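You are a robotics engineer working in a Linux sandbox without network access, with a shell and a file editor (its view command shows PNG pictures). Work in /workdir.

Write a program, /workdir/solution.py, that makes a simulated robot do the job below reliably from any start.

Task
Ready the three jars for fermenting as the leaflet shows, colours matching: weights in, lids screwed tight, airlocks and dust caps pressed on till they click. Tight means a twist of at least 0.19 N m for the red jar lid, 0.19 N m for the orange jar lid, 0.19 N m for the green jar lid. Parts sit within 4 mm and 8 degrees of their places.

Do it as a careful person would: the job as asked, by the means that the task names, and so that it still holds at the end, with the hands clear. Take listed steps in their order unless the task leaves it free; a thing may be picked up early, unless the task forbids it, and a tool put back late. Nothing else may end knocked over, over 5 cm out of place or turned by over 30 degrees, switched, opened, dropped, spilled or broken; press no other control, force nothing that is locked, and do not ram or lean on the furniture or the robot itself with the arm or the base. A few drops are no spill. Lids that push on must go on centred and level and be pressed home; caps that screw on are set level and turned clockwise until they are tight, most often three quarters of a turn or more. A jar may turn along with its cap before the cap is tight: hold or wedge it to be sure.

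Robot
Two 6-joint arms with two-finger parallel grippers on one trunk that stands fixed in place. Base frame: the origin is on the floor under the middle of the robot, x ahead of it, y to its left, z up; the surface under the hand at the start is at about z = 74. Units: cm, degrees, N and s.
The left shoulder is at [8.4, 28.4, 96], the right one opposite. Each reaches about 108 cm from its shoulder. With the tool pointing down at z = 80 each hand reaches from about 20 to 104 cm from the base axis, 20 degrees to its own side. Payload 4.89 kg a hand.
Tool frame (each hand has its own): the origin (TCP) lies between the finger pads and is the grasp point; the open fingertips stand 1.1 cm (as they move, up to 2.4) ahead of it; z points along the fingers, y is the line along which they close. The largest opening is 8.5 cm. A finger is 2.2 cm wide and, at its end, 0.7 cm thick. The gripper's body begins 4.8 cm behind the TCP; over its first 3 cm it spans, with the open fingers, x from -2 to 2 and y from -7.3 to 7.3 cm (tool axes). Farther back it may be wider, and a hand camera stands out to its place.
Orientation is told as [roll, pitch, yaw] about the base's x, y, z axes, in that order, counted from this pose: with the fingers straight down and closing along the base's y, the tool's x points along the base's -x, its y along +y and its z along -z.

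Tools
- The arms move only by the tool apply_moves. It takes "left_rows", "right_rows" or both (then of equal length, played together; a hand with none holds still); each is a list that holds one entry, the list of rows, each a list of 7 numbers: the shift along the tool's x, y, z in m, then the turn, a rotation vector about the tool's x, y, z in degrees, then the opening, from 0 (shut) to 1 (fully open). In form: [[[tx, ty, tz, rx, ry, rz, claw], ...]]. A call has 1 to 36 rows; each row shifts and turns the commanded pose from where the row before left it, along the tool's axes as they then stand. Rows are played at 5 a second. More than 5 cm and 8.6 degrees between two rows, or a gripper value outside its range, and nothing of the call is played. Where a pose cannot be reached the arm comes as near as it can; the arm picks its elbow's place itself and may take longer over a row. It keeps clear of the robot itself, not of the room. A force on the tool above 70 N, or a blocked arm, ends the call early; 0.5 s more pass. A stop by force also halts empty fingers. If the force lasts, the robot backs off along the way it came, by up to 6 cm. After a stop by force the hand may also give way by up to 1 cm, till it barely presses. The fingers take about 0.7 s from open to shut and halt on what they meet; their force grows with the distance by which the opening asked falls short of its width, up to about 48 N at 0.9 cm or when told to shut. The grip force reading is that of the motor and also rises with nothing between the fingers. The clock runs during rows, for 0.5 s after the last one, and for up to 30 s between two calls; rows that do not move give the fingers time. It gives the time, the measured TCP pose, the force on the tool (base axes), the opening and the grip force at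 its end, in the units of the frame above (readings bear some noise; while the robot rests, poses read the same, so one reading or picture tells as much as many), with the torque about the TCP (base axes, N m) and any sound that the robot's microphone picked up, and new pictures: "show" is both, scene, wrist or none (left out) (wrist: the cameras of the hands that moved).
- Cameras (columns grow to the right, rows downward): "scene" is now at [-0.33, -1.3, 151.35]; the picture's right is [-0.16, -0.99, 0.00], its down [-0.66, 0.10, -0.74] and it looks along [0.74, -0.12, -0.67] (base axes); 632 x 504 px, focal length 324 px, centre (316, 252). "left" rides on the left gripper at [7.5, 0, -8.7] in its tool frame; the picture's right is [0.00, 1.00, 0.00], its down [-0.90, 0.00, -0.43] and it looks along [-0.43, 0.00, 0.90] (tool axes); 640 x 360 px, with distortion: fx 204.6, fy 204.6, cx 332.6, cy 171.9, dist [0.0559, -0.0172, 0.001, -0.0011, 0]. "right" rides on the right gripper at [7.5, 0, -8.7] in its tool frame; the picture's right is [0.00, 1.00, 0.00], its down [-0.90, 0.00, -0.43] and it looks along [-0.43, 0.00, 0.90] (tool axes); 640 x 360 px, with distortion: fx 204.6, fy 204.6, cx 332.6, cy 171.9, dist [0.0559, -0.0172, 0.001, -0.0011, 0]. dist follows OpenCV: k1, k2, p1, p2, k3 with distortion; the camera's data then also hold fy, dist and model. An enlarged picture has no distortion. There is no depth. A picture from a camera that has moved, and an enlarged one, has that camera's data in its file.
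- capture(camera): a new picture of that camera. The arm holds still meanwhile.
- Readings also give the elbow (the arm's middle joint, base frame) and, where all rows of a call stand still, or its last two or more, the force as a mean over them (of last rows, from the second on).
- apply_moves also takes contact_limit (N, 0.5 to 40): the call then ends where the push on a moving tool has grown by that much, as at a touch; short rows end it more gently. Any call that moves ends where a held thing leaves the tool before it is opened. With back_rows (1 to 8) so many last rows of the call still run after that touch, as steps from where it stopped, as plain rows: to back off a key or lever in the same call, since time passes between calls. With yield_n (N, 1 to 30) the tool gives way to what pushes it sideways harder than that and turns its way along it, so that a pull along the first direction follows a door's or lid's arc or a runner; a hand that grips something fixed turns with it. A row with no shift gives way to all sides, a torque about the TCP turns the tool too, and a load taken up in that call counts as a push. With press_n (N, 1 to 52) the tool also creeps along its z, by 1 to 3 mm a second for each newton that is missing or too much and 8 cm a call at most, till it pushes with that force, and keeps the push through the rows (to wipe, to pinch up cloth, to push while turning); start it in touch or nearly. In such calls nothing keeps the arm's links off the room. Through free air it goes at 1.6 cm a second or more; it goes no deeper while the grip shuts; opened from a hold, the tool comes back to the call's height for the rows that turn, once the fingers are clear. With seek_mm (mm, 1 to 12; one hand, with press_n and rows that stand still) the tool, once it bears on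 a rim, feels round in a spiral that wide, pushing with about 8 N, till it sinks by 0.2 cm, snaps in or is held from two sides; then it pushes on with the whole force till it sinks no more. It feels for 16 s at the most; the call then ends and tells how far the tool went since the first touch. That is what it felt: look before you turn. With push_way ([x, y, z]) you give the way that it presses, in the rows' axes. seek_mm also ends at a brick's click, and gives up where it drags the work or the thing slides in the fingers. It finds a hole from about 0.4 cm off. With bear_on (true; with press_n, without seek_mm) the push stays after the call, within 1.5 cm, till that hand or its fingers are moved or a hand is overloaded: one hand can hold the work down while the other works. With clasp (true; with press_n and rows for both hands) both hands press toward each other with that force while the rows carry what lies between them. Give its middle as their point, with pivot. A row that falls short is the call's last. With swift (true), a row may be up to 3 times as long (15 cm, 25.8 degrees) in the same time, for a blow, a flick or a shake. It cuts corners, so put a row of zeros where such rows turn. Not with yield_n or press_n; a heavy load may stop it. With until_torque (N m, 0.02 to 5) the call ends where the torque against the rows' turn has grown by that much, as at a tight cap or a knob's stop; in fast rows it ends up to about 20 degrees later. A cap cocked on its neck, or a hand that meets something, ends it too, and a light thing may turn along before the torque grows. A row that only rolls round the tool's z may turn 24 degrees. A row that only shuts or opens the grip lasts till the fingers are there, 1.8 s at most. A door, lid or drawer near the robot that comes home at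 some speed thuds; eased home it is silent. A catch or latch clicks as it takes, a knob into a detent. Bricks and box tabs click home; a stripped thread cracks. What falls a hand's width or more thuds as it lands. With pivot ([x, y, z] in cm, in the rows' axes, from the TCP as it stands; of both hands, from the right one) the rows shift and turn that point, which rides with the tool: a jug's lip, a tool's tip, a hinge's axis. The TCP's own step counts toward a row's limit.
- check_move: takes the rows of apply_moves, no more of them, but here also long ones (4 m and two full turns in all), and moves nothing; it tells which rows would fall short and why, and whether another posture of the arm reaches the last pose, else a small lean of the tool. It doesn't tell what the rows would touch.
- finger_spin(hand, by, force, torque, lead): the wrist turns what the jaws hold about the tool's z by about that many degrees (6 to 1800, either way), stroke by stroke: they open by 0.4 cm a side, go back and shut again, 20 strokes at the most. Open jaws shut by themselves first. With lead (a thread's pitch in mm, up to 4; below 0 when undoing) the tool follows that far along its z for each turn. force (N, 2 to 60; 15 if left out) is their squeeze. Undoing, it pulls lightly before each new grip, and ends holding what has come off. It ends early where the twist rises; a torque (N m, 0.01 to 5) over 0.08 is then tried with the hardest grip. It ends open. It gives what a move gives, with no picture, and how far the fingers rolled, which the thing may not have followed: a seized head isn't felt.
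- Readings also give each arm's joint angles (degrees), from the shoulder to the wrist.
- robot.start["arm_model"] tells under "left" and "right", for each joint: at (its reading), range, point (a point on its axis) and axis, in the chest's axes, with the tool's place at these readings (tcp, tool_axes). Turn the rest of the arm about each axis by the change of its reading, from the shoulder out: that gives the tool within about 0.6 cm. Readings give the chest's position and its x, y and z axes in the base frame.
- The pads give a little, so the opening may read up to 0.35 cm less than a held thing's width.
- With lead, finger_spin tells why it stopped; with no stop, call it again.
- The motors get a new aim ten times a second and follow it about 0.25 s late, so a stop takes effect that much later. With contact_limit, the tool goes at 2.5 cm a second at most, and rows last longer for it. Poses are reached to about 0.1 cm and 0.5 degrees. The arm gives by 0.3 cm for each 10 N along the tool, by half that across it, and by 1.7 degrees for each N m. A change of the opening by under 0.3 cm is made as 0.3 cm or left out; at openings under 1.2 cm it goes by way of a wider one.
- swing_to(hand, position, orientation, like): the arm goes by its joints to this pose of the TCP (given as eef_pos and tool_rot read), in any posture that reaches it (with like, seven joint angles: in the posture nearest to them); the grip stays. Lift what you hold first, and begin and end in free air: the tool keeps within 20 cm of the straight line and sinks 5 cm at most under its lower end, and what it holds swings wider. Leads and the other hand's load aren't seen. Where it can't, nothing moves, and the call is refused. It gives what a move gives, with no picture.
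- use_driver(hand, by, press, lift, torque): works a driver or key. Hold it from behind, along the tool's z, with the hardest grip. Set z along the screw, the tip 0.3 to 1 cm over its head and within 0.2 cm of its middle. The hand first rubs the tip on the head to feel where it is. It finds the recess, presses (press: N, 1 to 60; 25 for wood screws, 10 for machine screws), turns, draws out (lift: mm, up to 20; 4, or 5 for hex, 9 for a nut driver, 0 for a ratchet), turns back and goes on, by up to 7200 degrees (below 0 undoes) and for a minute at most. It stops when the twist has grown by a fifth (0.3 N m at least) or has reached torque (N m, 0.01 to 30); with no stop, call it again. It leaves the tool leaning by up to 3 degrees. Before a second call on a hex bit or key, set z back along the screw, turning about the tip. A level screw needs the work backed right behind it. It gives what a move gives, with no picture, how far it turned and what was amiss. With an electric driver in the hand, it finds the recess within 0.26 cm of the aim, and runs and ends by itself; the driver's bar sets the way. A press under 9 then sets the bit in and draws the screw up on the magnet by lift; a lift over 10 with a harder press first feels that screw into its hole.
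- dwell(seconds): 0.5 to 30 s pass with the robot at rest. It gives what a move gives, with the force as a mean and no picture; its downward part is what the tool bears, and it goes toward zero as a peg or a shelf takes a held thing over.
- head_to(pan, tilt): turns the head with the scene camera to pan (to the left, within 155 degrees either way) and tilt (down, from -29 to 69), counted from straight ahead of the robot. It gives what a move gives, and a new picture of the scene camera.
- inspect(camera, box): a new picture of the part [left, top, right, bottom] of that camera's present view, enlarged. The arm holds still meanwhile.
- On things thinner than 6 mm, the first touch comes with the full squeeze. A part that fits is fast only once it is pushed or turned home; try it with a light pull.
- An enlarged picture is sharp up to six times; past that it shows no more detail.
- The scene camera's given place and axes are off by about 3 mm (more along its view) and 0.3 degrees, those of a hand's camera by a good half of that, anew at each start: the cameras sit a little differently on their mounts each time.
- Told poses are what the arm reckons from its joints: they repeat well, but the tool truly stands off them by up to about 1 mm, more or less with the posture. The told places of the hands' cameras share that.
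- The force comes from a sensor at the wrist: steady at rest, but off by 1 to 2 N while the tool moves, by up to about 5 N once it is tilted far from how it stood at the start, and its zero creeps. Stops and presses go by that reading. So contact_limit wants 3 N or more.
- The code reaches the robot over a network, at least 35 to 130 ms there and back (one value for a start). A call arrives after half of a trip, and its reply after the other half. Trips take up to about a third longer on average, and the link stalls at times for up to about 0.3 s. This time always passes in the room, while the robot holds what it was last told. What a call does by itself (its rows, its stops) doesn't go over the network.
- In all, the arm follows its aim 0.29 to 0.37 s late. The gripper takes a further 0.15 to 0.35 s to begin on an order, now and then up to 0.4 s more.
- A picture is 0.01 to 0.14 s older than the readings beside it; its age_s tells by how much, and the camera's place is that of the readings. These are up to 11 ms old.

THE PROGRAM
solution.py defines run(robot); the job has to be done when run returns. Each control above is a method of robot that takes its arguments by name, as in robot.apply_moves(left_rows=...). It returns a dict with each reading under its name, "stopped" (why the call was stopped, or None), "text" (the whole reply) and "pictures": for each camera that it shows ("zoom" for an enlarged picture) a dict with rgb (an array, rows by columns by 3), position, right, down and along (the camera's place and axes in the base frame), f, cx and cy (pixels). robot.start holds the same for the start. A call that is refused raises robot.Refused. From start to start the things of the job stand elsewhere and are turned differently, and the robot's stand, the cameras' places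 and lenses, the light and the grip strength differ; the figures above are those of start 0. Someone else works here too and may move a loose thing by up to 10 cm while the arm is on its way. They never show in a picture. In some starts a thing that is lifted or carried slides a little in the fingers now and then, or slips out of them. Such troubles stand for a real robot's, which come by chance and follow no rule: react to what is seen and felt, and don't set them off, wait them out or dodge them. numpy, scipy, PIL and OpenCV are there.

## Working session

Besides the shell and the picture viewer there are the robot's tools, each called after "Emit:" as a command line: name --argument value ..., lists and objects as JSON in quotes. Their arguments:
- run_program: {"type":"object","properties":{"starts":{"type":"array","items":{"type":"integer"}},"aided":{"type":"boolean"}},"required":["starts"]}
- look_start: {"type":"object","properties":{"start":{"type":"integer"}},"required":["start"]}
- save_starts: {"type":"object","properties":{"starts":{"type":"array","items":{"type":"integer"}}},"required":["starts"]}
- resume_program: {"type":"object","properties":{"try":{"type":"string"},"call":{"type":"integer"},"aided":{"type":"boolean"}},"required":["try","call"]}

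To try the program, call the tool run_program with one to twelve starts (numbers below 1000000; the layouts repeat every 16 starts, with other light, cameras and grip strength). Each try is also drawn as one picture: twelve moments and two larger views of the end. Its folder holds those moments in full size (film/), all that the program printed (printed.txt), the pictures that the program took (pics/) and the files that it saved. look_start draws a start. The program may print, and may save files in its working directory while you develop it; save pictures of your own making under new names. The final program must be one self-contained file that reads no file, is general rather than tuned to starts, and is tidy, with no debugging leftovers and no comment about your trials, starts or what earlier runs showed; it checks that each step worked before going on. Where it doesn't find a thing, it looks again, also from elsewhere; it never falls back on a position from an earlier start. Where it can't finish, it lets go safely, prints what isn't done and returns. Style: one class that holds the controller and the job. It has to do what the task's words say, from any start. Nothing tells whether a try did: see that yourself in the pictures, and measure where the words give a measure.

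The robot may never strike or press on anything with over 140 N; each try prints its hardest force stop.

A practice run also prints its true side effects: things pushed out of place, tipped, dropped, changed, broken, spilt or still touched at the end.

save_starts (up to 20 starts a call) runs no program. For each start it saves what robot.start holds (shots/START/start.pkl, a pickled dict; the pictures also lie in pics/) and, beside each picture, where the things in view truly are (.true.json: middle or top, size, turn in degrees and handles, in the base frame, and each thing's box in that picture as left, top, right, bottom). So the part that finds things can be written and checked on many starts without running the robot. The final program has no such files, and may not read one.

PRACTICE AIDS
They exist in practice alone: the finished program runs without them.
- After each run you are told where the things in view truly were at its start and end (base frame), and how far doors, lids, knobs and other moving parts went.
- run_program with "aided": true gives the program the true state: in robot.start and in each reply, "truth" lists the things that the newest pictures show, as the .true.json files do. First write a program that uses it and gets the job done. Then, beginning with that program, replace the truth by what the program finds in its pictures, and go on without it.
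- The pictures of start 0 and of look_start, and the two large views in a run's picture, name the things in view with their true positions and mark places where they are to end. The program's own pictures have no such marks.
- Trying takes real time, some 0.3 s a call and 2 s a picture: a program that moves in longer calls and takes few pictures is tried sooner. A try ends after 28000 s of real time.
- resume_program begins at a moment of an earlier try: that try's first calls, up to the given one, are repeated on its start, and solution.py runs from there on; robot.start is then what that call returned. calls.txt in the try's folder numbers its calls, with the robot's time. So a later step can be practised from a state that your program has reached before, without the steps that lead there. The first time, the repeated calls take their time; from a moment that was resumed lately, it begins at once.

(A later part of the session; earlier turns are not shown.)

```bash
cd /workdir && cat src/c_plan.py src/d_move.py
```

```text
    # ---------------------------------------------------------------- planning

    def seated(self, kind, colour):
        """A part as it will sit on the jar of a colour."""
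        stack = self.stacks[colour]
        below = [part for part in stack if part.kind != "weight"]
        place = below[-1].pos if below else self.holder.pos + POCKETS[colour] * self.holder.rot[:, 0]
        return Record(kind=kind, name="seat", colour=colour, rot=np.eye(3),
                      pos=np.append(place[:2], TABLE + SHAPES[kind].seat))

    def open_seats(self, part):
        """The colours of the jars that are ready for a part."""
        return [colour for colour, stack in self.stacks.items()
                if part.colour in (colour, "white") and len(stack) == STAGES.index(part.kind)]

    def loose(self):
        """The parts that are known to lie about."""
        return [part for part in self.parts if part.pos is not None and part.stack is None]

    @staticmethod
    def grasp_poses(part, yaws, tilts, endwise=False):
        """Tool poses that hold a part where it rests, with the fingertips clear of the table."""
        shape, (height, width, depth) = SHAPES[part.kind], grip_on(part)
        poses = np.zeros((len(yaws), 5))
        poses[:, 3], poses[:, 4] = yaws, tilts
        along = frames(poses)[..., 2]
        if endwise:
            return moved(poses, middle(part) + (shape.radius - 0.2 - tip_reach(shape.height)) * along)
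        pinch = part.pos + height * part.rot[:, 2]
        lowest = pinch[2] + depth * along[:, 2] - 0.6 * length(along[:, :2])
        poses[:, 2] = np.maximum(TABLE + 0.3 - lowest, 0)
        return moved(poses, pinch + (depth - tip_reach(width)) * along)

    @staticmethod
    def gripped(part, pos, rot):
        """A part's pose in the tool's axes, once the shutting fingers have lined it up."""
        load = in_tool(part, pos, rot)
        centre, axis = middle(load) * (1, 0, 1), load.rot[:, 2]
        load.rot = turn(X, -90 * np.sign(axis[1])) if abs(axis[1]) > 0.8 else turn(Y, 180 + attitude(load))
        load.pos = centre - load.rot[:, 2] * SHAPES[part.kind].height / 2
        return load

    @staticmethod
    def hover_rise(part):
        """How far over its grasp the open hand waits and looks."""
        pinch = part.pos + grip_on(part)[0] * part.rot[:, 2]
        return max(4.2, (middle(part) + extents(part) - pinch)[2] + 2.5)

    def grasps(self, part, obstacles, price=lambda hand, tilt: 0):
        """The free grasps on a resting part, the best first.

        price gives the cost of going on with a hand at an attitude, or None where that can't be.
        """
        shape, lean, found = SHAPES[part.kind], lean_of(part), []
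        if lean % 180:
            ways = [(heading(part.rot[:, 2]) + flip + skew, tilt, abs(skew) / 6, False)
                    for flip in (0, 180) for skew in (0, -10, 10, -25, 25) for tilt in TILTS]
            ways += [(heading(part.rot[:, 2]) + flip, tilt, 12, True)
                     for flip in (90, 270) for tilt in TILTS if part.kind == "airlock"]
        else:
            ways = [(yaw, tilt, 0, False) for yaw in YAWS for tilt in TILTS]
        for hand, endwise in product(SIDES, sorted({way[3] for way in ways})):
            yaws, tilts, costs = np.transpose([way[:3] for way in ways if way[3] == endwise])
            poses = self.grasp_poses(part, yaws, tilts, endwise)
            axes = part.rot[:, 2] @ frames(poses)
            attitudes = np.rint(np.degrees(np.arctan2(-axes[:, 0], -axes[:, 2])))
            costs += np.array([price(hand, 180 if endwise else tilt) for tilt in attitudes], float)
            spare, poses[:, 3], _ = arm(hand, moved(poses, self.hover_rise(part) * UP))
            costs += np.abs(tilts) / 20 + np.abs(poses[:, 3]) / 150 + 1 / (0.5 + np.abs(spare))
            keep = np.isfinite(costs) & (spare > 0)
            if not keep.any():
                continue
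            poses, costs, width = poses[keep], costs[keep], shape.height if endwise else grip_on(part)[1]
            slacks = np.minimum([1.4, 0.9, 0.45], (8.5 - width) / 2)
            column = np.concatenate([moved(poses, rise * UP) for rise in (0, 2, self.hover_rise(part))])
            gaps = np.array([clearance(hand, column, width + 2 * slack, None, obstacles).reshape(3, -1).min(0)
                             for slack in slacks])
            gaps = np.minimum(gaps, clearance(hand, poses, width, None, obstacles))
            risks = np.where(gaps > 0.15, 2.5 / np.maximum(gaps, 0.15) + 1.5 / slacks[:, None], np.inf)
            found += [Record(hand=hand, pose=pose, endwise=endwise, width=width, cost=cost + risk.min(),
                             opening=width + 2 * slacks[risk.argmin()])
                      for pose, cost, risk in zip(poses, costs, risks.T) if np.isfinite(risk.min())]
        return sorted(found, key=lambda grasp: grasp.cost)

    @staticmethod
    def releases(hand, load, centre, tilt, rise, peek, obstacles):
        """The free ways to bring a load's middle down to a place and let go, the best first.

        Each begins at a pose that is higher by rise, and aside by peek to clear the camera's view.
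        """
        poses, width = np.array([(0, 0, 0, yaw, tilt) for yaw in YAWS]), load.width
        poses = moved(poses, centre - frames(poses) @ middle(load))
        looks = moved(poses, rise * UP + peek * turn(UP, YAWS) @ X)
        spare, looks[:, 3], _ = arm(hand, looks)
        if (spare < 0).all():
            return []
        poses[:, 3] = arm(hand, poses)[1]
        column = np.concatenate([poses, moved(poses, rise / 2 * UP), moved(poses, (rise - 1.2) * UP)])
        gaps = np.minimum(clearance(hand, column, min(width + 1.2, 8.5), None, obstacles).reshape(3, -1).min(0),
                          clearance(hand, looks, width, load, obstacles) - 0.4)
        found = [Record(pose=pose, look=look, cost=2.5 / gap + 1 / (0.5 + room) + abs(pose[3]) / 150)
                 for pose, look, gap, room in zip(poses, looks, gaps, spare)
                 if gap > 0.4 and abs(pose[3] - look[3]) < 1]
        return sorted(found, key=lambda release: release.cost)

    def mountings(self, hand, load, colour):
        """The ways to mount a held part on the jar of a colour, the best first."""
        shape, tilt = SHAPES[load.kind], attitude(load)
        if abs(load.rot[1, 2]) > 0.8 or not shape.tilts[0] <= tilt <= shape.tilts[2]:
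            return []
        obstacles = self.things(self.holder, load.part, *self.stacks[colour])
        return self.releases(hand, load, middle(self.seated(load.kind, colour)), tilt, shape.entry + 2.2,
                             3 if tilt < 20 else 0, obstacles)

    def mounting_price(self, part, colour):
        """A function that gives the cost of mounting a part with a hand at a tilt, or None."""
        @cache
        def price(hand, tilt):
            seated = copy_of(self.seated(part.kind, colour), part=part, width=grip_on(part)[1])
            pose = self.grasp_poses(seated, [0], [tilt])[0]
            for way in self.mountings(hand, self.gripped(seated, pose[:3], frames(pose)), colour):
                return way.cost + abs(tilt - SHAPES[part.kind].tilts[1]) / 10
            return None
        return price

    def fastening(self, part):
        """A hand and a pose to hold a mounted lid, or to set the fingertips on another part's top."""
        shape, obstacles = SHAPES[part.kind], self.things(self.holder, *self.stacks[part.stack])
        for tilt in (0,) if part.kind == "lid" else (0, 10, -10, 20, -20):
            pose = self.grasp_poses(part, [0], [tilt])[0]
            if part.kind != "lid":
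                pose[:3] = part.pos + shape.height * UP - tip_reach(shape.radius) * frames(pose)[:, 2]
            load = copy_of(in_tool(part, pose[:3], frames(pose)), width=grip_on(part)[1])
            ways = [copy_of(way, hand=hand) for hand in SIDES
                    for way in self.releases(hand, load, middle(part), tilt, 3, 0, obstacles)]
            if ways:
                return min(ways, key=lambda way: way.cost + length(way.look - self.pose(way.hand)) / 30)
        raise RuntimeError(f"no hand can get over the {part.name}")

    def free_spots(self, part, start, goal, lying):
        """Places to put a part down on its way from start to goal, the best first."""
        spots = self.table_spots(8)
        shape = SHAPES[part.kind]
        room = np.min([distance(thing, spots + UP) for thing in self.things(part) + self.kept_clear], 0)
        room -= max(shape.radius, shape.height / 2 if lying else 0)
        costs = (length(spots - start) + length(spots - goal)) / 10 + 12 / np.clip(room, 1, 6)
        costs += np.maximum(self.stretch(spots) - 82, 0) / 3 + 1.5 * ~self.on_table(spots, 13)
        usable = (room > 1.5) & (length((spots - start)[:, :2]) > 3)
        return spots[usable][np.argsort(costs[usable])]

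    def stopover(self, part, colour, holds, start):
        """Of the holds (hand, load), the first that can put a part down where it is easy to mount
        from, with the way to do so; failing that, where a hand can at least take it up well."""
        coming = [self.seated(kind, jar) for kind in STAGES[:STAGES.index(part.kind) + 1] for jar in COLOURS]
        obstacles, price = self.things(part), self.mounting_price(part, colour)
        spots = self.free_spots(part, start, self.seated(part.kind, colour).pos, setting_down(holds[0][1])[1])
        for onward, limit in ((price, 11), (price, 99), (lambda hand, tilt: 0, 6), (None, 0)):
            for spot in spots[:250]:
                for number, (hand, load) in enumerate(holds):
                    tilt, lean = setting_down(load)
                    ways = self.releases(hand, load, middle(resting(part, spot, 0, lean)), tilt, 4, 0, obstacles)
                    for way in ways[::2] if lean else ways[:1]:
                        put = in_base(load, way.pose[:3], frames(way.pose))
                        if not onward or any(grasp.cost < limit
                                             for grasp in self.grasps(put, obstacles + coming, onward)):
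                            return number, way
        raise RuntimeError(f"there is no room to put the {part.kind} down")

    def choose_grasp(self, part, colour, aside):
        """The grasp to take a part with: one that can mount it unless it is only to be put aside,
        else one that can bring it to a better place. None if it can't be taken as things stand."""
        obstacles = self.things(part)
        direct = [] if aside else self.grasps(part, obstacles, self.mounting_price(part, colour))
        if direct and direct[0].cost < 14:
            return copy_of(direct[0], direct=True)
        righting = part.kind != "airlock" and lean_of(part) > 0
        grasps = self.grasps(part, obstacles, lambda hand, tilt: righting * (abs(tilt) + 45 - lean_of(part)) / 3)
        if direct and direct[0].cost < grasps[0].cost + 12:
            return copy_of(direct[0], direct=True)
        sorts = {}
        for grasp in grasps:
            load = copy_of(self.gripped(part, grasp.pose[:3], frames(grasp.pose)), width=grasp.width)
            if grasp.cost < grasps[0].cost + 3:
                sorts.setdefault((grasp.hand, round(attitude(load))), (grasp, load))
        if not sorts:
            return None
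        choice = list(sorts.values())[:3]
        number, _ = self.stopover(part, colour, [(grasp.hand, load) for grasp, load in choice], part.pos)
        return copy_of(choice[number][0], direct=False, cost=choice[number][0].cost + 12)

    def headroom(self):
        """How high over the table to travel, so as to pass over what hasn't been found."""
        return max([3.6] + [SHAPES[part.kind].height + 1.5 for part in self.missing()])

    def route(self, hand, goal, width, load):
        """Poses to pass on a free way to the goal, found on a roadmap that is checked as needed."""
        ends = np.array([self.pose(hand), goal])
        ends[:, 3] = arm(hand, ends)[1]
        obstacles, chance = self.things(), np.random.default_rng(0)
        base = ARM_BASE * (1, -SIDES[hand], 1)
        nodes = [moved(end, rise * UP + pull * (base - end[:3]) * (1, 1, 0)) * (1, 1, 1, 1, keep)
                 for end in ends for rise in (0, 4, 9, 15, 22) for pull in (0, 0.05, 0.15) for keep in (1, 0)]
        nodes += [moved(end, -back * frames(end)[:, 2]) for end in ends for back in (5, 12)]
        spread = chance.normal(size=(150, 5)) * (10, 10, 11, 20, 15)
        spread[:, 2] = np.abs(spread[:, 2])
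        nodes = np.unique(np.concatenate([nodes, np.linspace(*ends, 150) + spread]).round(3), axis=0)
        at_ends = clearance(hand, ends, width, load, obstacles)

        def free(poses, margin):
            near = length(poses[:, None, :2] - ends[:, :2]) < 3
            needed = np.where(near, np.minimum(at_ends - 0.1, margin), margin).min(1)
            low = np.where(near.any(1), 0, self.headroom())
            spare, yaws, _ = arm(hand, poses)
            return ((clearance(hand, poses, width, load, obstacles, low) >= needed)
                    & (np.abs(yaws - poses[:, 3]) < 1)
                    & ((spare > 0) | (length(poses[:, None] - ends).min(1) < 1.5)))

        for margin in (2.0, 0.8):
            stops = np.concatenate([ends, nodes[free(nodes, margin)]])
            spans = length((stops[:, None] - stops) * (1, 1, 1.3, 0.2, 0.3))
            costs, checked = spans + 3, set()
            for _ in range(600):
                total, previous = dijkstra(costs, indices=0, return_predecessors=True)
                if np.isinf(total[1]):
                    break
                path = [1]
                while path[0] != 0:
                    path.insert(0, previous[path[0]])
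                for a, b in set(zip(path, path[1:])) - checked:
                    if not free(np.linspace(stops[a], stops[b], 3 + int(spans[a, b] / 1.2))[1:-1], margin).all():
                        costs[a, b] = costs[b, a] = np.inf
                        break
                    checked.add((a, b))
                else:
                    return stops[path]
        raise RuntimeError(f"the {hand} arm has no free way")

    def viewpoint(self, target, facing=None):
        """A hand and a free pose from which its camera looks down on a point, or at an upright face."""
        best = (np.inf, None, None)
        poses = np.array([(0, 0, 0, yaw, tilt) for yaw in YAWS for tilt in TILTS])
        sight = frames(poses) @ CAMERA_SIGHT
        for hand, away in product(SIDES, (22, 28)):
            tried = moved(poses, target - away * sight - frames(poses) @ CAMERA_PLACE)
            wanted = -UP if facing is None else -(UP + facing) / np.sqrt(2)
            costs = 10 * length(sight - wanted) + away / 10 + np.abs(arm(hand, tried)[1]) / 100
            costs[clearance(hand, tried, 8.5, None, self.things(), self.headroom() + 2) < 2.5] = np.inf
            best = min(best, (costs.min(), hand, tried[costs.argmin()]), key=lambda option: option[0])
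        if best[1] is None:
            raise RuntimeError("no camera can be brought to look there")
        return best[1:]

    def holder_goal(self):
        """The nearest pose of the holder at which an upright hand reaches all its pockets, and the
        parts that are in the way there."""
        holder, best = self.holder, (np.inf, None, None)
        shifts = np.array([(x, y, 0) for x in np.arange(-20, 6, 0.5) for y in np.arange(-15, 15.5, 0.5)])
        for swing in (0, -6, 6, -12, 12, -19, 19, -26, 26, -45, 45):
            rot = turn(UP, swing) @ holder.rot
            pockets = holder.pos + shifts[:, None] + np.outer(list(POCKETS.values()), rot[:, 0])
            tried = shifts[(self.stretch(pockets).max(1) < 88.8) & self.on_table(pockets, 9).all(1)]
            costs = length(tried) + abs(swing) / 12 + 4 * (length(tried) > 4.5) + 4 * (abs(swing) > 26)
            blocked = []
            for thing in self.things(holder):
                if thing.kind in SHAPES:
                    points = load_balls(thing)[:, :3]
                else:
                    box = corners(thing)
                    points = np.concatenate([np.linspace(box[i], box[(i + 1) % 4], 20) for i in range(4)])
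                points[:, 2] = TABLE + 1
                needed = min(2.2 if thing.kind == "airlock" else 1.2, distance(holder, points).min() - 0.05)
                gaps = [distance(copy_of(holder, rot=turn(UP, t * swing) @ holder.rot),
                                 points - t * tried[:, None]).min(1) for t in (0.33, 0.67, 1)]
                blocked.append((thing, np.min(gaps, 0) < needed))
                costs[blocked[-1][1]] += 3.5 if thing.kind in SHAPES else np.inf
            if len(costs) and costs.min() < best[0]:
                best = (costs.min(), copy_of(holder, pos=holder.pos + tried[costs.argmin()], rot=rot),
                        [thing for thing, hits in blocked if hits[costs.argmin()]])
        if best[1] is None:
            raise RuntimeError("there is no room for the holder within reach")
        return best[1:]

    def holder_carry(self, goal):
        """A hand and the poses that carry the holder to its goal by the wood between two pockets."""
        holder, best = self.holder, (np.inf, None, None)
        swing = wrap(heading(goal.rot[:, 0]) - heading(holder.rot[:, 0]))
        for hand, web, flip, tilt in product(SIDES, (-4.25, 4.25), (-90, 90), range(-32, 33, 8)):
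            poses = np.array([(*(place.pos + web * place.rot[:, 0] + 1.5 * UP),
                               heading(holder.rot[:, 0]) + flip + turned, tilt)
                              for place, turned in ((holder, 0), (goal, swing))])
            along = frames(poses)[..., 2]
            poses = moved(poses, 0.7 * along * (1, 1, 0) - tip_reach(WEB) * along)
            way = np.concatenate([np.linspace(*poses, 6), moved(poses, 4.5 * UP)])
            spare, yaws, _ = arm(hand, way)
            gap = clearance(hand, way, WEB + 2, None, self.things(holder)).min()
            if gap > 0.5 and np.ptp(yaws) < 90:
                cost = abs(tilt) / 8 + 2 / gap + 1 / (0.5 + spare.min()) + abs(yaws[0]) / 150
                best = min(best, (cost, hand, poses), key=lambda option: option[0])
        return best[1:]

    # ---------------------------------------------------------------- moving

    def frame(self, hand):
        """The measured place and axes of a tool."""
        rot = Rotation.from_euler("xyz", self.state[hand + "_tool_rot"], degrees=True).as_matrix()
        return np.array(self.state[hand + "_eef_pos"], float), rot @ DOWNWARD

    def pose(self, hand):
        pos, rot = self.frame(hand)
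        return np.array([*pos, heading(rot[:, 1]) - 90, np.degrees(np.arctan2(-rot[2, 0], -rot[2, 2]))])

    def width(self, hand):
        return self.state[hand + "_width"]

    def held(self):
        """The held part, in the base frame."""
        return in_base(self.load, *self.frame(self.load.hand))

    def play(self, hand, rows, **options):
        """Plays rows of shifts and turns; gives why they were stopped, if they were."""
        rows = [[*map(float, row), self.opening[hand] / 8.5] for row in rows]
        for first in range(0, len(rows), 36):
            reply = self.robot.apply_moves(**{hand + "_rows": [rows[first:first + 36]]}, **options)
            self.state.update(reply)
            self.clicked |= bool(re.search(r"heard:.*(snap|click)", reply["text"]))
            if reply["stopped"]:
                return reply["stopped"]
        return None

    def follow(self, hand, poses, **options):
        """Moves through the poses, a row each; gives why it was stopped, if it was."""
        pos, rot = self.frame(hand)
        rows = []
        for pose, axes in zip(poses, frames(np.array(poses))):
            rows.append([*(pose[:3] - pos) @ rot / 100,
                         *Rotation.from_matrix(rot.T @ axes).as_rotvec(degrees=True)])
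            pos, rot = pose[:3], axes
        stopped = self.play(hand, rows, **options)
        if self.load and ("left the tool" in (stopped or "") or self.width(hand) < self.load.width - 0.6):
            self.play(hand, np.zeros((5, 6)))
            if self.width(hand) < 0.7:
                part, self.load = self.load.part, None
                part.last_seen, part.tumbled = self.frame(hand)[0], True
                raise RuntimeError(f"the {part.name} slipped out of the fingers")
        return stopped

    def glide(self, hand, goal, step=1.5, **options):
        """Moves straight to a pose close by; gives why it was stopped, if it was."""
        start = self.pose(hand)
        start[3] = goal[3] + wrap(start[3] - goal[3])
        count = int(max(length(goal[:3] - start[:3]) / step, length(goal[3:] - start[3:]) / 6)) + 1
        return self.follow(hand, np.linspace(start, goal, count + 1)[1:], **options)

    def rise(self, hand, height):
        """Goes straight up, as far as asked or as the arm reaches."""
        poses = moved(np.tile(self.pose(hand), (8, 1)), np.linspace(height, 0, 8)[:, None] * UP)
        self.glide(hand, poses[np.argmax(arm(hand, poses)[0] > -0.3)], 1.2)

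    def grip(self, hand, opening):
        self.opening[hand] = float(min(opening, 8.5))
        self.play(hand, np.zeros((2, 6)))

    def travel(self, hand, goal, opening=None):
        """Moves to a pose on a free way, with the other arm out of it."""
        other = next(name for name in SIDES if name != hand)
        if goal is not PARKED[hand]:
            self.park(other)
        if opening is not None:
            self.opening[hand] = float(opening)
        for _ in range(3):
            path = self.route(hand, goal, max(self.width(hand), self.opening[hand]), self.load)
            poses = []
            for start, end in zip(path, path[1:]):
                count = max(length(end[:3] - start[:3]) / 4, length(end[3:] - start[3:]) / 8)
                steps = np.cumsum([0.3, 0.6, *np.ones(max(0, int(count - 0.9))), 0.6, 0.3, 0.1])
                poses += [start + (end - start) * step / steps[-1] for step in steps]
            if self.follow(hand, poses):
                break
            pos, rot = self.frame(hand)
            if length(pos - goal[:3]) < 0.7 and np.abs(rot - frames(goal)).max() < 0.04:
                return
        raise RuntimeError(f"the {hand} arm didn't get where it should")

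    def park(self, hand):
        """Takes an empty hand off the table and out of the scene camera's view."""
        if length(self.frame(hand)[0] - PARKED[hand][:3]) > 3:
            self.travel(hand, PARKED[hand])

    def roll_room(self, hand):
        """How far the last joint can still turn the tool clockwise."""
        return 168 - SIDES[hand] * self.state[hand + "_joint angles"][6]

    def roll(self, hand, degrees, step, **options):
        """Turns the upright tool clockwise; tells whether a rising torque stopped it."""
        count = int(abs(degrees) / step) + 1
        stopped = self.play(hand, [[0, 0, 0, 0, 0, degrees / count]] * count, **options)
        return "torque" in (stopped or "")

    def press(self, hand, force, rows):
        """Presses straight down with a force for some rows."""
        down = -self.frame(hand)[1][2]
        return self.play(hand, np.zeros((rows, 6)), press_n=force, push_way=down.tolist())
```

```bash
cd /workdir && cat src/e_job.py
```

```text
    # ---------------------------------------------------------------- keeping track of the table

    def missing(self):
        return [part for part in self.parts
                if part.pos is None and not (self.load and self.load.part is part)]

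    def scan(self, view):
        """Looks in a picture for every part whose place isn't known."""
        for part in self.missing():
            if not self.search(view, part) and view.camera in SIDES:
                any(self.find_seated(view, part, colour) for colour in self.open_seats(part))

    def look_down(self, target, facing=None):
        """Brings a hand's camera over a point and takes a wide picture round it."""
        hand, pose = self.viewpoint(target, facing)
        self.travel(hand, pose, 8.5)
        return self.look(hand, target[None], 15)

    def survey(self):
        """Checks with the scene camera where the loose things are."""
        for hand in SIDES:
            self.park(hand)
        view = self.panorama()
        for thing in (self.holder, self.rack):
            if thing.pos is None or self.share_of(view, thing, "table") > 0.15:
                self.search(view, thing)
        for part in self.loose():
            if self.share_of(view, part, "table") > 0.3 and not self.refind(view, part):
                part.last_seen, part.pos = part.pos, None
        self.scan(view)
        return view

    def hunt(self, everywhere):
        """Looks with the hand cameras for the missing parts: where they were last, behind the tall
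        things, and if need be all over the table."""
        places = [part.last_seen for part in self.missing() if part.last_seen is not None]
        places += [lift(self.scene, project(self.scene, middle(thing)), TABLE)
                   for thing in self.things() if thing.kind in ("jar", "holder", "rack")]
        if everywhere:
            places += list(self.table_spots(9))
        visited = []
        for place in places:
            place = np.append(place[:2], TABLE)
            if self.missing() and all(length(place - other) > 11 for other in visited):
                visited.append(place)
                with suppress(RuntimeError):
                    self.scan(self.look_down(place))

    def look_over(self, part):
        """Sees from close by how a part has come to rest."""
        view = self.look_down(middle(part))
        part.last_seen, part.pos = part.pos, None
        self.scan(view)

    def recover(self):
        """Finds the parts again that have gone missing."""
        tumbled = [part for part in self.missing() if part.tumbled]
        self.survey()
        for part in tumbled:
            if part.pos is not None:
                self.look_over(part)
        self.hunt(everywhere=False)

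    def get_bearings(self):
        """Finds the table, the holder with its labels, and the parts."""
        for hand in SIDES:
            if self.width(hand) < 8.4:
                self.grip(hand, 8.5)
            self.calibrate(hand)
            self.glide(hand, PARKED[hand], 4)
        for pan, tilt in ((-5, 40), (20, 45), (-30, 45)):
            picture = self.robot.head_to(pan=pan, tilt=tilt)["pictures"]["scene"]
            self.scene = self.develop(self.view_of(picture, "scene"))
            self.find_table(self.scene)
            view = self.survey()
            if self.holder.pos is not None:
                break
        else:
            raise RuntimeError("the jar holder isn't to be seen")
        votes, coarse = self.label_votes(view), self.holder.pos
        across = self.holder.rot[:, 1] * -np.sign(self.holder.rot[0, 1])
        for facing in (None, across, -across):
            view = self.look_down(self.holder.pos, facing)
            if self.refind(view, self.holder) or self.search(view, self.holder):
                votes += self.label_votes(view)
                if abs(votes) > 0.25:
                    break
        if votes < 0:
            self.holder.rot = turn(UP, 180) @ self.holder.rot
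        if length(self.holder.pos - coarse) < 2.5:
            self.camera_error["scene"] = self.holder.pos - coarse
            for thing in self.things(self.holder) + [self.table]:
                thing.pos = thing.pos + self.camera_error["scene"]
        self.scan(view)
        self.hunt(everywhere=False)

    def watch(self, hand, part, margin):
        """Finds a loose part with a hand's camera, again and again till it lies still."""
        for _ in range(12):
            before = middle(part)
            view = self.look(hand, surface(part), margin)
            if not self.refind(view, part):
                view = self.look(hand, surface(part), 16)
                if not self.search(view, part):
                    part.last_seen, part.pos = part.pos, None
                    raise RuntimeError(f"the {part.name} is no longer where it was")
            if length(middle(part) - before) < (0.5 if lean_of(part) % 180 else 1.5):
                break
            self.robot.dwell(seconds=1.5)
        return view

    # ---------------------------------------------------------------- taking up and putting down

    def take(self, part, grasp):
        """Takes a part up, looking at it from above and again between the open fingers."""
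        hand, rise, lean = grasp.hand, self.hover_rise(part), lean_of(part)
        planned, axis = grasp.pose, heading(part.rot[:, 2])

        def aim():
            swing = wrap(heading(part.rot[:, 2]) - axis) if lean % 180 else 0
            pose = self.grasp_poses(part, [planned[3] + swing], [planned[4]], grasp.endwise)[0]
            column = np.array([moved(pose, height * UP) for height in (0, rise / 2, rise - 1)])
            if (lean_of(part) != lean or abs(swing) > 15 or length(pose[:2] - self.frame(hand)[0][:2]) > 1.8
                    or clearance(hand, column, grasp.opening, None, self.things(part)).min() < 0.1):
                raise RuntimeError(f"the {part.name} doesn't lie as the grasp was planned")
            return pose

        self.travel(hand, moved(planned, rise * UP), grasp.opening)
        view = self.watch(hand, part, 4)
        for other in self.things(part, self.leaflet):
            if getattr(other, "stack", None) is None and distance(other, middle(part)) < 6:
                if self.in_sight(view, other, outline(other, view.eye)[0]).mean() > 0.4:
                    self.refind(view, other)
        self.glide(hand, moved(aim(), (rise - 1) * UP))
        try:
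            if self.glide(hand, aim(), 0.45, contact_limit=5) and length((aim() - self.pose(hand))[:3]) > 0.3:
                raise RuntimeError(f"the fingers met something beside the {part.name}")
            self.watch(hand, part, 1.5)
            pose, (pos, rot) = aim(), self.frame(hand)
            if length(pose[:2] - pos[:2]) > 0.08:
                self.glide(hand, pose, 0.45, contact_limit=5)
            self.grip(hand, 0)
            if abs(self.width(hand) - grasp.width) > 0.45:
                self.grip(hand, grasp.opening)
                raise RuntimeError(f"the fingers didn't shut on the {part.name} as they should")
            self.load = copy_of(self.gripped(part, *self.frame(hand)), hand=hand, part=part,
                                width=self.width(hand), pinch=grip_on(part)[0])
            part.pos, part.tumbled = None, False
        finally:
            self.rise(hand, rise)

    def check_load(self, view):
        """Sees how the held part sits in the fingers; tells whether it has slid."""
        held, (pos, rot) = self.held(), self.frame(self.load.hand)
        pinch = held.pos + held.pinch * held.rot[:, 2]
        fitted, support = self.fit(view, held, rot.T * [[0.12], [0.04], [0.12]], pivot=pinch)
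        for spread, swing in ((0.3, 4), (0.6, 12)):
            other, merit = self.fit(view, held, rot.T * [[spread], [0.04], [spread]], [swing * rot[:, 1]], pinch)
            if merit > support + 0.1:
                fitted, support = other, merit
        if support > 0.5:
            self.load = in_tool(fitted, pos, rot)
        return length(surface(self.held()) - surface(held)).max() > 0.4

    def let_go(self, opening, rise):
        """Opens the fingers and lifts the hand off the part."""
        hand, self.load = self.load.hand, None
        self.grip(hand, opening)
        self.rise(hand, rise)

    def put_aside(self, colour):
        """Puts the held part down at a free place, from where it can go on to its jar."""
        hand, part = self.load.hand, self.load.part
        for _ in range(4):
            _, way = self.stopover(part, colour, [(hand, self.load)], self.held().pos)
            _, lean = setting_down(self.load)
            put = in_base(self.load, way.pose[:3], frames(way.pose))
            self.travel(hand, way.look)
            if not self.check_load(self.look(hand, surface(self.held()))):
                break
        self.glide(hand, moved(way.pose, 0.8 * UP), 0.5, contact_limit=4)
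        self.glide(hand, moved(way.pose, -0.6 * UP), 0.12, contact_limit=3)
        if self.frame(hand)[0][2] > way.pose[2] + 0.9 + 0.3 * len(self.kept_clear):
            self.kept_clear.append(put)
            self.rise(hand, 3)
            raise RuntimeError(f"something lies where the {part.name} was to go")
        self.place(part, resting(part, middle(self.held()), heading(put.rot[:, 2]), lean))
        self.let_go(self.load.width + 1.2, self.hover_rise(part))
        if lean and part.kind != "airlock":
            part.tumbled = True
            self.look_over(part)

    # ---------------------------------------------------------------- mounting

    def find_seat(self, view, colour):
        """Refines the place of what the next part goes into or onto."""
        below = [self.holder] + [part for part in self.stacks[colour] if part.kind != "weight"]
        if below[-1] is self.holder:
            fitted, support = self.fit_resting(view, self.holder, 0.25)
        else:
            fitted, support = self.fit(view, below[-1], np.diag([0.25, 0.25, 0.06]))
            fitted.pos[2] = below[-1].pos[2]
        if support > 0.55:
            self.place(below[-1], fitted)
        return support > 0.55

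    def line_up(self, colour):
        """Brings the held part over its seat and sees both; gives the tool's yaw there, or None if
        the part can't be mounted as it is held."""
        hand, kind = self.load.hand, self.load.kind
        for attempt in range(4):
            ways = self.mountings(hand, self.load, colour)
            if not ways:
                return None
            seat = self.seated(kind, colour)
            self.travel(hand, ways[0].look)
            view = self.look(hand, surface(self.held(), seat), 3 if kind == "jar" else 1.8)
            slid = self.check_load(view)
            if not self.find_seat(view, colour):
                view = self.look(hand, surface(self.holder), 8)
                if not self.refind(view, self.holder):
                    self.search(view, self.holder)
            elif not slid:
                return ways[0].pose[3]
        raise RuntimeError(f"the seat of the {self.load.name} isn't to be seen clearly")

    def insert(self, colour, yaw, asides):
        """Lowers the held part into its seat, trying a little aside if it lands on the rim."""
        hand, shape = self.load.hand, SHAPES[self.load.kind]
        seat = self.seated(self.load.kind, colour).pos
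        pose = np.array([0, 0, 0, yaw, attitude(self.load)])
        pose = moved(pose, seat - frames(pose) @ self.load.pos)
        for aside in asides:
            self.glide(hand, moved(pose, aside + (shape.entry + 0.7) * UP), 1)
            error = (seat + aside - self.held().pos) * (1, 1, 0)
            down = np.arange(0, shape.entry + 1.3, 0.2)[:, None] * UP
            self.follow(hand, moved(self.pose(hand), error - down), contact_limit=3.5)
            if self.load.kind == "airlock":
                self.press(hand, 12, 4)
            if self.held().pos[2] < seat[2] + min(shape.entry - 0.42, 0.8):
                return True
            self.rise(hand, 1.2)
        self.rise(hand, 1.5)
        return False

    def press_home(self, hand, forces):
        """Presses down ever harder till it clicks, unless the fingers slide."""
        start = self.frame(hand)[0][2]
        for force in forces:
            if not self.clicked and self.frame(hand)[0][2] > start - 0.5:
                self.press(hand, force, 4)
        self.press(hand, 3, 3)

    def mount(self, colour):
        """Mounts the held part on the jar of a colour; tells whether it can be, as it is held."""
        hand, part, seat = self.load.hand, self.load.part, self.seated(self.load.kind, colour)
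        self.clicked = False
        for asides in ([0 * X], [0 * X, *circle(0, 0.17, 4)[0]], circle(0, 0.3, 6)[0]):
            yaw = self.line_up(colour)
            if yaw is None:
                return False
            if self.insert(colour, yaw, asides):
                break
        else:
            raise RuntimeError(f"the {part.name} doesn't go into its seat")
        if part.kind in ("airlock", "cap"):
            self.press_home(hand, (17, 22, 27))
            part.fast = self.clicked
        slack = 0.22 if part.kind == "weight" else 1.4  # wider fingers would jam in the jar's mouth
        self.let_go(grip_on(seat)[1] + slack, self.hover_rise(seat))
        self.confirm(hand, part, colour)
        return True

    def confirm(self, hand, part, colour):
        """Makes sure by a look that a part sits on its jar."""
        if part.stack:
            self.stacks[colour].pop()
        seat = self.seated(part.kind, colour)
        part.pos, part.stack, part.last_seen = None, None, seat.pos
        if not self.find_seated(self.look(hand, surface(seat)), part, colour):
            part.tumbled = True
            raise RuntimeError(f"the {part.name} doesn't sit in its place")

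    def screw_down(self, hand, lid):
        """Screws a lid tight, wedging its jar in the pocket by pressing on it."""
        wide = self.opening[hand]
        for stroke in range(5):
            self.roll(hand, self.roll_room(hand) - 334, 23)
            self.glide(hand, self.grasp_poses(lid, [self.pose(hand)[3]], [0])[0], 0.45, contact_limit=5)
            idle = self.state[hand + "_moment"][2]
            self.grip(hand, 0)
            holds = abs(self.width(hand) - grip_on(lid)[1]) < 0.25
            if holds and (self.roll(hand, 295, 16, press_n=12, until_torque=0.12) or stroke > 1):
                lid.fast = all(self.roll(hand, min(self.roll_room(hand), angle), 2, press_n=21 + 2 * stroke,
                                         until_torque=TIGHT + max(idle - self.state[hand + "_moment"][2], 0))
                               for angle in (36, 16))
            self.grip(hand, wide)
            if lid.fast or not holds:
                break

    def fasten(self, part):
        """Screws a mounted lid tight, or presses on an airlock's or cap's top till it clicks."""
        way, shape = self.fastening(part), SHAPES[part.kind]
        if part.kind == "lid":
            self.travel(way.hand, way.look, grip_on(part)[1] + 1.4)
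            self.screw_down(way.hand, part)
        else:
            self.travel(way.hand, way.look, 1.4 * shape.radius)
            self.clicked = False
            if self.glide(way.hand, moved(way.pose, -0.6 * UP), 0.25, contact_limit=4):
                self.press_home(way.hand, (30, 40, 52, 52))
            part.fast = self.clicked
        self.rise(way.hand, 3.5)
        self.confirm(way.hand, part, part.stack)
        if not part.fast:
            raise RuntimeError(f"the {part.name} isn't fast yet")

    # ---------------------------------------------------------------- the job

    def shift(self, part, colour):
        """Moves a loose part to a free place, or else a neighbour that keeps the hands from it."""
        for thing in sorted(self.loose(), key=lambda other: other.mishaps + distance(other, middle(part)))[:4]:
            goal = thing.colour if thing.colour in COLOURS else colour
            grasp = self.choose_grasp(thing, goal, aside=True)
            if grasp:
                thing.mishaps += 1
                self.take(thing, grasp)
                return self.put_aside(goal)
        raise RuntimeError(f"no hand can get at the {part.name}")

    def fetch_holder(self):
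        """One step toward having the holder where an upright hand reaches all its pockets."""
        goal, blockers = self.holder_goal()
        self.kept_clear = [goal]
        if blockers:
            return self.shift(blockers[0], "orange")
        hand, poses = self.holder_carry(goal)
        if hand is None:
            return self.shift(self.holder, "orange")
        self.travel(hand, moved(poses[0], 4.5 * UP), WEB + 2)
        before = self.holder.pos
        view = self.look(hand, surface(self.holder))
        if not self.refind(view, self.holder) or length(self.holder.pos - before) > 0.6:
            self.search(view, self.holder)
            raise RuntimeError("the holder has moved")
        poses = moved(poses, self.holder.pos - before)
        if not self.glide(hand, poses[0], 0.45, contact_limit=5):
            self.grip(hand, 0)
            if abs(self.width(hand) - WEB) < 0.6:
                self.rise(hand, 0.6)
                self.glide(hand, moved(poses[1], 0.6 * UP), 0.5, contact_limit=8)
                self.glide(hand, moved(self.pose(hand), -UP), 0.12, contact_limit=4)
                self.place(self.holder, goal)
            self.grip(hand, WEB + 1.2)
        self.rise(hand, 4.5)
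        view = self.look(hand, surface(self.holder))
        return self.refind(view, self.holder) or self.search(view, self.holder)

    def holder_in_reach(self):
        return all(self.stretch(self.seated("jar", colour).pos) < 89.4 for colour in COLOURS)

    def advance(self, kind):
        """One step toward having a part of this kind on every jar."""
        for part in self.parts:
            if part.stack and not part.fast:
                return self.fasten(part)
        options = [(grasp.cost + 3 * part.mishaps, part, colour, grasp)
                   for part in self.loose() if part.kind == kind for colour in self.open_seats(part)
                   for grasp in [self.choose_grasp(part, colour, aside=False) or Record(cost=np.inf)]]
        if not options:
            for part in self.missing():
                part.tumbled = True
            self.recover()
            return self.hunt(everywhere=True)
        cost, part, colour, grasp = min(options, key=lambda option: option[0])
        if np.isinf(cost):
            return self.shift(part, colour)
        seat, fixed = self.seated(kind, colour), self.things(*self.loose())
        for other in self.loose() if grasp.direct and kind != "weight" else []:
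            if other is not part and length((other.pos - seat.pos)[:2]) < 32:
                now, then = ([way.cost for way in self.grasps(other, obstacles)[:1]] or [99]
                             for obstacles in (fixed, fixed + [seat]))
                if then[0] > now[0] + 5:
                    return self.shift(other, colour)
        part.mishaps += 1
        self.take(part, grasp)
        part.mishaps -= 1
        if not (grasp.direct and self.mount(colour)):
            self.put_aside(colour)

    def persist(self, step, finished):
        """Repeats a step till its aim is reached, sorting out what goes wrong on the way."""
        mishaps, missing = 0, len(self.missing())
        for _ in range(40):
            if finished():
                return
            try:
                if self.load:
                    self.put_aside(self.load.colour if self.load.colour in COLOURS else "orange")
                if len(self.missing()) > missing:
                    self.recover()
                missing = len(self.missing())
                if not finished():
                    step()
            except (RuntimeError, self.robot.Refused) as mishap:
                print(f"Trying again: {mishap}.")
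                mishaps += 1
                if mishaps > 12:
                    raise
        raise RuntimeError("the work makes no headway")

    def undone(self, *kinds):
        return [part.name for part in self.parts if part.kind in kinds and not (part.stack and part.fast)]

    def withdraw(self):
        """Sets down what is still held and takes both hands away."""
        if self.load:
            with suppress(RuntimeError, self.robot.Refused):
                self.put_aside("orange")
        if self.load:
            with suppress(RuntimeError, self.robot.Refused):
                hand, drop = self.load.hand, self.held().pos[2] - TABLE + 1
                self.glide(hand, moved(self.pose(hand), -drop * UP), 0.4, contact_limit=4)
                self.let_go(self.load.width + 1.2, 6)
        for hand in SIDES:
            with suppress(RuntimeError, self.robot.Refused):
                self.park(hand)

    def run(self):
        try:
            self.get_bearings()
            self.persist(self.fetch_holder, self.holder_in_reach)
            for kind in STAGES:
                self.kept_clear = []
                self.persist(lambda: self.advance(kind), lambda: not self.undone(kind))
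        except (RuntimeError, self.robot.Refused) as trouble:
            print(f"Giving up: {trouble}. Not done: {', '.join(self.undone(*STAGES))}.")
        self.withdraw()


def run(robot):
    JarSetter(robot).run()
```

```bash
cd /workdir && cat dev.py build.sh lg.sh sim.py ed.py; ls runs
```

```text
# ======================= development only =======================
import pickle, time, traceback, copy, builtins
np.set_printoptions(precision=2, suppress=True, linewidth=200)
_log = []
def log(*a): _log.append(' '.join(map(str, a)))
def print(*a):
    log('PRINT', *a)
    if not a[0].startswith('Trying'): builtins.print(a[0][:700] if 'File' in a[0] else a[0][:100])
def tname(t):
    if t.kind == 'weight': return 'pickling weight'
    if t.kind == 'holder': return 'jar holder'
    if t.kind == 'jar': return {'red': 'radish', 'orange': 'carrot', 'green': 'bean'}[t.colour] + ' jar'
    return t.colour + {'lid': ' jar lid', 'cap': ' dust cap', 'airlock': ' airlock'}.get(t.kind, '?')
class Proxy:
    def __init__(s, r): s.r = r; s.start = r.start; s.Refused = r.Refused; s.n = 0; s.truth = []; s.zooms = 0; s.last = None
    def __getattr__(s, k):
        def f(**kw):
            s.n += 1; r = getattr(s.r, k)(**kw); s.last = r
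            if k == 'inspect': s.zooms += 1
            t = r.get('truth')
            if t and r.get('pictures'): s.truth = t['things'] if isinstance(t, dict) else t
            return r
        return f
class Dev(JarSetter):
    fits = []; marks = {}
    def err(s, t):
        c = [x for x in s.robot.truth if x['name'] == tname(t)]
        if not c: return ''
        x = min(c, key=lambda x: length(x['centre'] - middle(t)))
        return f"err {middle(t) - x['centre']} tilt {np.degrees(np.arccos(np.clip(t.rot[2,2],-1,1))):.1f}/{x['tilt']}"
    def snapshot(s): return pickle.dumps({k: v for k, v in vars(s).items() if k not in ('robot', 'scene', 'state')} | dict(state={k: v for k, v in s.state.items() if k.startswith(('left', 'right'))}))
    def play(s, hand, rows, **o):
        r = super().play(hand, rows, **o); d = s.state
        extra = [l[:90] for l in d['text'].split('\n') if not l.startswith(('left_', 'right_', 'chest', 'head pan', 'time_s')) and 'joints allow' not in l and 'stops so far' not in l]
        import sys
        f = sys._getframe(1)
        while f.f_code.co_name in ('follow',): f = f.f_back
        log(f"  #{s.robot.n} t{d['time_s']} {f.f_code.co_name} {hand[0]} n{len(rows)}", s.pose(hand), 'F', d[hand + '_ft_force'], 'M', d[hand + '_moment'], 'w', d[hand + '_width'], d[hand + '_grip_force'], {k: v for k, v in o.items() if k != 'push_way'} or '', ' / '.join(extra).replace('the force on the tool changed by as much as was asked','TOUCH'))
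        return r
    def fit(s, view, thing, shifts, turns=(), pivot=None):
        f, q = super().fit(view, thing, shifts, turns, pivot)
        import sys
        fr = sys._getframe(1)
        while fr.f_code.co_name in ('fit_resting', '<genexpr>'): fr = fr.f_back
        if view.camera != 'scene':
            s.fits.append(dict(by=fr.f_code.co_name, zoom=s.robot.zooms - 1, view={k: v for k, v in vars(view).items() if k not in ('rgb', 'tints', 'shades')}, args=pickle.dumps((thing, shifts, turns, pivot)), out=pickle.dumps(f), q=q, me=s.snapshot(), truth=s.robot.truth, n=s.robot.n))
            log(f"  fit{len(s.fits)-1} z{s.robot.zooms-1} {fr.f_code.co_name} {thing.name} q{q:.2f} d{middle(f) - middle(thing)}", s.err(f), ('prior ' + s.err(thing)) if pivot is not None else '')
        return f, q
    def take(s, p, g):
        log(f"TAKE {p.name} {middle(p)} {g.hand} {g.pose} open {g.opening:.1f} cost {g.cost:.1f} direct {g.direct}"); return super().take(p, g)
    def advance(s, kind):
        s.marks[s.robot.n] = s.snapshot(), pickle.dumps({k: v for k, v in vars(s.scene).items() if k not in ('rgb', 'tints', 'shades')}); log('ADVANCE', kind, 'call', s.robot.n); return super().advance(kind)
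    def mount(s, c):
        log('MOUNT', s.load.name, c); return super().mount(c)
    def put_aside(s, *a):
        log('ASIDE', s.load.name); return super().put_aside(*a)
    def label_votes(s, v):
        r = super().label_votes(v); log('votes', r); return r
    def get_bearings(s):
        super().get_bearings(); log('cam', s.camera_error, 'missing', [p.name for p in s.missing()])
RESUME = None
def run(robot):
    J = Dev(Proxy(robot)); t = time.time()
    try:
        if RESUME:
            me, scene, start = pickle.loads(RESUME); me = pickle.loads(me); me['state'].update({k: v for k, v in robot.start.items()})
            vars(J).update(me); J.scene = Record(**pickle.loads(scene)); J.get_bearings = lambda: None
            J.robot.start = dict(pictures={c: dict(f=204.6, cx=332.6, cy=171.9, rgb=np.zeros((504, 632, 3) if c == 'scene' else (360, 640, 3), np.uint8)) for c in ('scene', 'left', 'right')})
            J.snapshot = lambda: b''
        J.run()
    except Exception: print(traceback.format_exc()[-900:])
    finally:
        builtins.print(f"real {time.time() - t:.0f}s cpu {time.process_time():.0f}s mishaps {sum(l.startswith('PRINT') for l in _log)} slips {sum('slipped' in l for l in _log)}", {c: ''.join(p.kind[0] + ('' if p.fast else '!') for p in st) for c, st in J.stacks.items()})
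        open('log.txt', 'w').write('\n'.join(_log) + '\n'); pickle.dump((J.fits, J.marks), open('fits.pkl', 'wb'))
cat src/a_base.py src/b_see.py src/c_plan.py src/d_move.py src/e_job.py > main.py
if [ "$1" = final ]; then cp main.py solution.py; else cat main.py dev.py $@ > solution.py; fi
python -c "import solution"
# lg.sh run 'sed range'
sed -n "$2" runs/$1/log.txt | sed 's/stopped in row/SR/; s/the torque grew by the amount asked.*/TQ/; s/ (right hand)//; s/ (left hand)//; s/TOUCH.*/TOUCH/; s/  */ /g; s/\[ /[/g; s/ \]/]/g; s/, / /g' | sed "s/'//g; s/contact_limit/cl/" | cut -c1-${3:-190}
"""offline planning test: python sim.py layouts... (>=16: random layouts)"""
import sys,time,pickle,traceback
from main import *
from u import truth
np.set_printoptions(precision=1,suppress=True,linewidth=200)
import os; TUMBLE=os.environ.get('TUMBLE')
class Refused(Exception): pass
class Fake:
    Refused=Refused
    def __init__(s):
        s.p={h:PARKED[h][:3].copy() for h in SIDES}; s.R={h:DOWNWARD.copy() for h in SIDES}; s.w={h:8.5 for h in SIDES}; s.t=0; s.calls=0; s.floor=0; s.start=s.read()
    def read(s):
        d={'stopped':None,'text':''}
        for h in SIDES: d.update({h+'_eef_pos':s.p[h].copy(),h+'_tool_rot':Rotation.from_matrix(s.R[h]@DOWNWARD).as_euler('xyz',degrees=True),h+'_width':s.w[h]})
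        return d
    def apply_moves(s,**k):
        s.calls+=1
        for h in SIDES:
            for r in k.get(h+'_rows',[[]])[0]:
                assert length(np.array(r[:3]))<=.05 and length(np.array(r[3:6]))<=8.6,r
                s.p[h]+=s.R[h]@r[:3]*100; s.R[h]=s.R[h]@turn(np.array(r[3:6]),1); s.w[h]=max(r[6]*8.5,s.floor); s.t+=.2
        s.t+=.6; return s.read()
def layout(n):
    if n<16:
        T=truth(n); L={}
        h=[t for t in T if 'holder' in t['name']][0]; L['holder']=(h['centre'],h['yaw'])
        L['rack']=([90.3,{0:-43.6,11:-25.4,6:-34.2}.get(n,h['centre'][1]-30.3)],-90); L['leaf']=({0:104.3,2:102.5,6:103,7:103.5}.get(n,107),h['centre'][1]-5)
        ws=iter(('first','second','third'))
        for t in T:
            m=t['name'].replace('radish','red').replace('carrot','orange').replace('bean','green').replace('jar lid','lid').replace('dust ','')
            if 'weight' in m: m=next(ws)+' weight'
            L[m]=(t['centre'],t['yaw'],t['tilt'])
        return L
    g=np.random.default_rng(n); hy=g.uniform(-24,5)
    return dict(holder=([g.uniform(80,92),hy],g.choice([-90+g.uniform(-6,6),g.uniform(-180,180)])),rack=([90.3,hy-30.3],-90),leaf=(g.uniform(106,109),hy-5),g=g)
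class Sim(JarSetter):
    def setup(s,n):
        L=layout(n); s.log=[]
        s.table=Record(kind='table',pos=np.array([94,L['holder'][0][1]-6,71.]),rot=np.eye(3),size=np.array([73,129.,3]))
        s.leaflet=Record(kind='leaflet',name='leaflet',pos=np.array([L['leaf'][0]+8,L['leaf'][1],74]),rot=np.eye(3),size=np.array([16,44,28.]))
        for t in(s.holder,s.rack): t.pos=np.array([*L[t.name][0][:2],74.]); t.rot=turn(UP,L[t.name][1])
        for p in s.parts:
            if p.name in L:
                c,y,t=L[p.name]; r=resting(p,np.array(c),y,90*round(t/90)); r.pos[2]+=.7*(p.kind=='airlock' and t<45)
            else:
                g=L.get('g') or np.random.default_rng(0); hy=s.holder.pos[1]
                lo,hi={'jar':(-5,50),'weight':(-12,45),'lid':(-55,8),'airlock':(-48,0),'cap':(-35,30)}[p.kind]
                while True:
                    r=resting(p,np.array([g.uniform(65,106),hy+g.uniform(lo,hi)]),g.uniform(0,360),90*(p.kind=='airlock'))
                    if s.stretch(r.pos)<104 and min(distance(o,load_balls(r)[:,:3]).min() for o in s.things())>1.3: break
            if TUMBLE and p.kind!='airlock' and p.name.split()[0] in('red','first'):
                g=np.random.default_rng(n); t=resting(p,middle(r),g.uniform(0,360),g.choice(SHAPES[p.kind].leans[1:]))
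                if min(distance(o,load_balls(t)[:,:3]).min() for o in s.things())>.5: r=t
            p.pos,p.rot=r.pos,r.rot
    def get_bearings(s): pass
    def look_over(s,p):
        l=np.degrees(np.arccos(p.rot[2,2])); r=resting(p,middle(p),heading(p.rot[:,2]),0 if l<65 else lean_of(p)); p.pos,p.rot=r.pos,r.rot; s.log[-1]+=f'~{l:.0f}'
    def look(s,*a): return Record(eye=np.array([0,0,150.]))
    def watch(s,*a): return s.look()
    def in_sight(s,*a): return np.zeros(1)
    def refind(s,*a): return True
    def find_seat(s,*a): return True
    def check_load(s,*a): return False
    def fit(s,v,t,*a): return t,1
    def share_of(s,*a): return 1
    def screw_down(s,h,l): l.fast=True
    def glide(s,*a,**k): return super().glide(*a,**k) or sys._getframe(1).f_code.co_name=='fasten'
    def press_home(s,h,f): s.clicked=f[-1]>40
    def take(s,p,g):
        s.robot.floor=g.width; s.log.append(f"{p.name[0]}{p.kind[0].upper()}:{g.hand[0]}{g.pose[4]:.0f}{'E'*int(g.endwise)}({g.cost:.0f})"); super().take(p,g)
    def put_aside(s,c):
        p=s.load.part; super().put_aside(c); s.log[-1]+=f'>[{p.pos[0]:.0f},{p.pos[1]:.0f}]'
    def holder_carry(s,g):
        r=super().holder_carry(g); s.robot.floor=WEB; s.log.append(f'HOLDER{r[0]} {length(g.pos-s.holder.pos):.1f}cm {wrap(heading(g.rot[:,0])-heading(s.holder.rot[:,0])):.0f}deg'); return r
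if __name__=='__main__':
  brief=sys.argv[1]=='-b'
  for n in map(int,sys.argv[1+brief:]):
    J=Sim(Fake()); J.setup(n); t=time.time()
    try: J.run()
    except Exception: traceback.print_exc()
    ok=sum(map(len,J.stacks.values()))==15
    print(n,'OK' if ok else 'FAIL',f'cpu{time.time()-t:.0f} sim{J.robot.t:.0f} ops{len(J.log)}',' '.join(x for x in J.log if not ok or not brief and('>' in x or 'HOLD' in x or int(x.split('(')[1].split(')')[0])>9)),flush=True)
def sub(path,*pairs):
    s=open(path).read()
    for a,b in zip(pairs[::2],pairs[1::2]):
        assert s.count(a)==1,(s.count(a),a)
        s=s.replace(a,b)
    open(path,'w').write(s)
def method(path,name,text):
    """replace (or delete) a method"""
    import re
    s=open(path).read()
    m=re.search(r'(    @staticmethod\n)?    def %s\(.*?(?=\n    @|\n    def |\n    # ---|\n\ndef |\Z)'%name,s,re.S); assert m,name
    s=s[:m.start()]+text.lstrip('\n')+s[m.end()+(not text):]; open(path,'w').write(s)
002_start1
003_start1
004_start0
005_start0
006_start0
007_start0
008_start0
009_start0
010_start4
011_start0
011_start10
011_start11
011_start12
011_start14
011_start2
011_start3
011_start6
011_start7
012_start5
013_start17
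013_start20
013_start27
```

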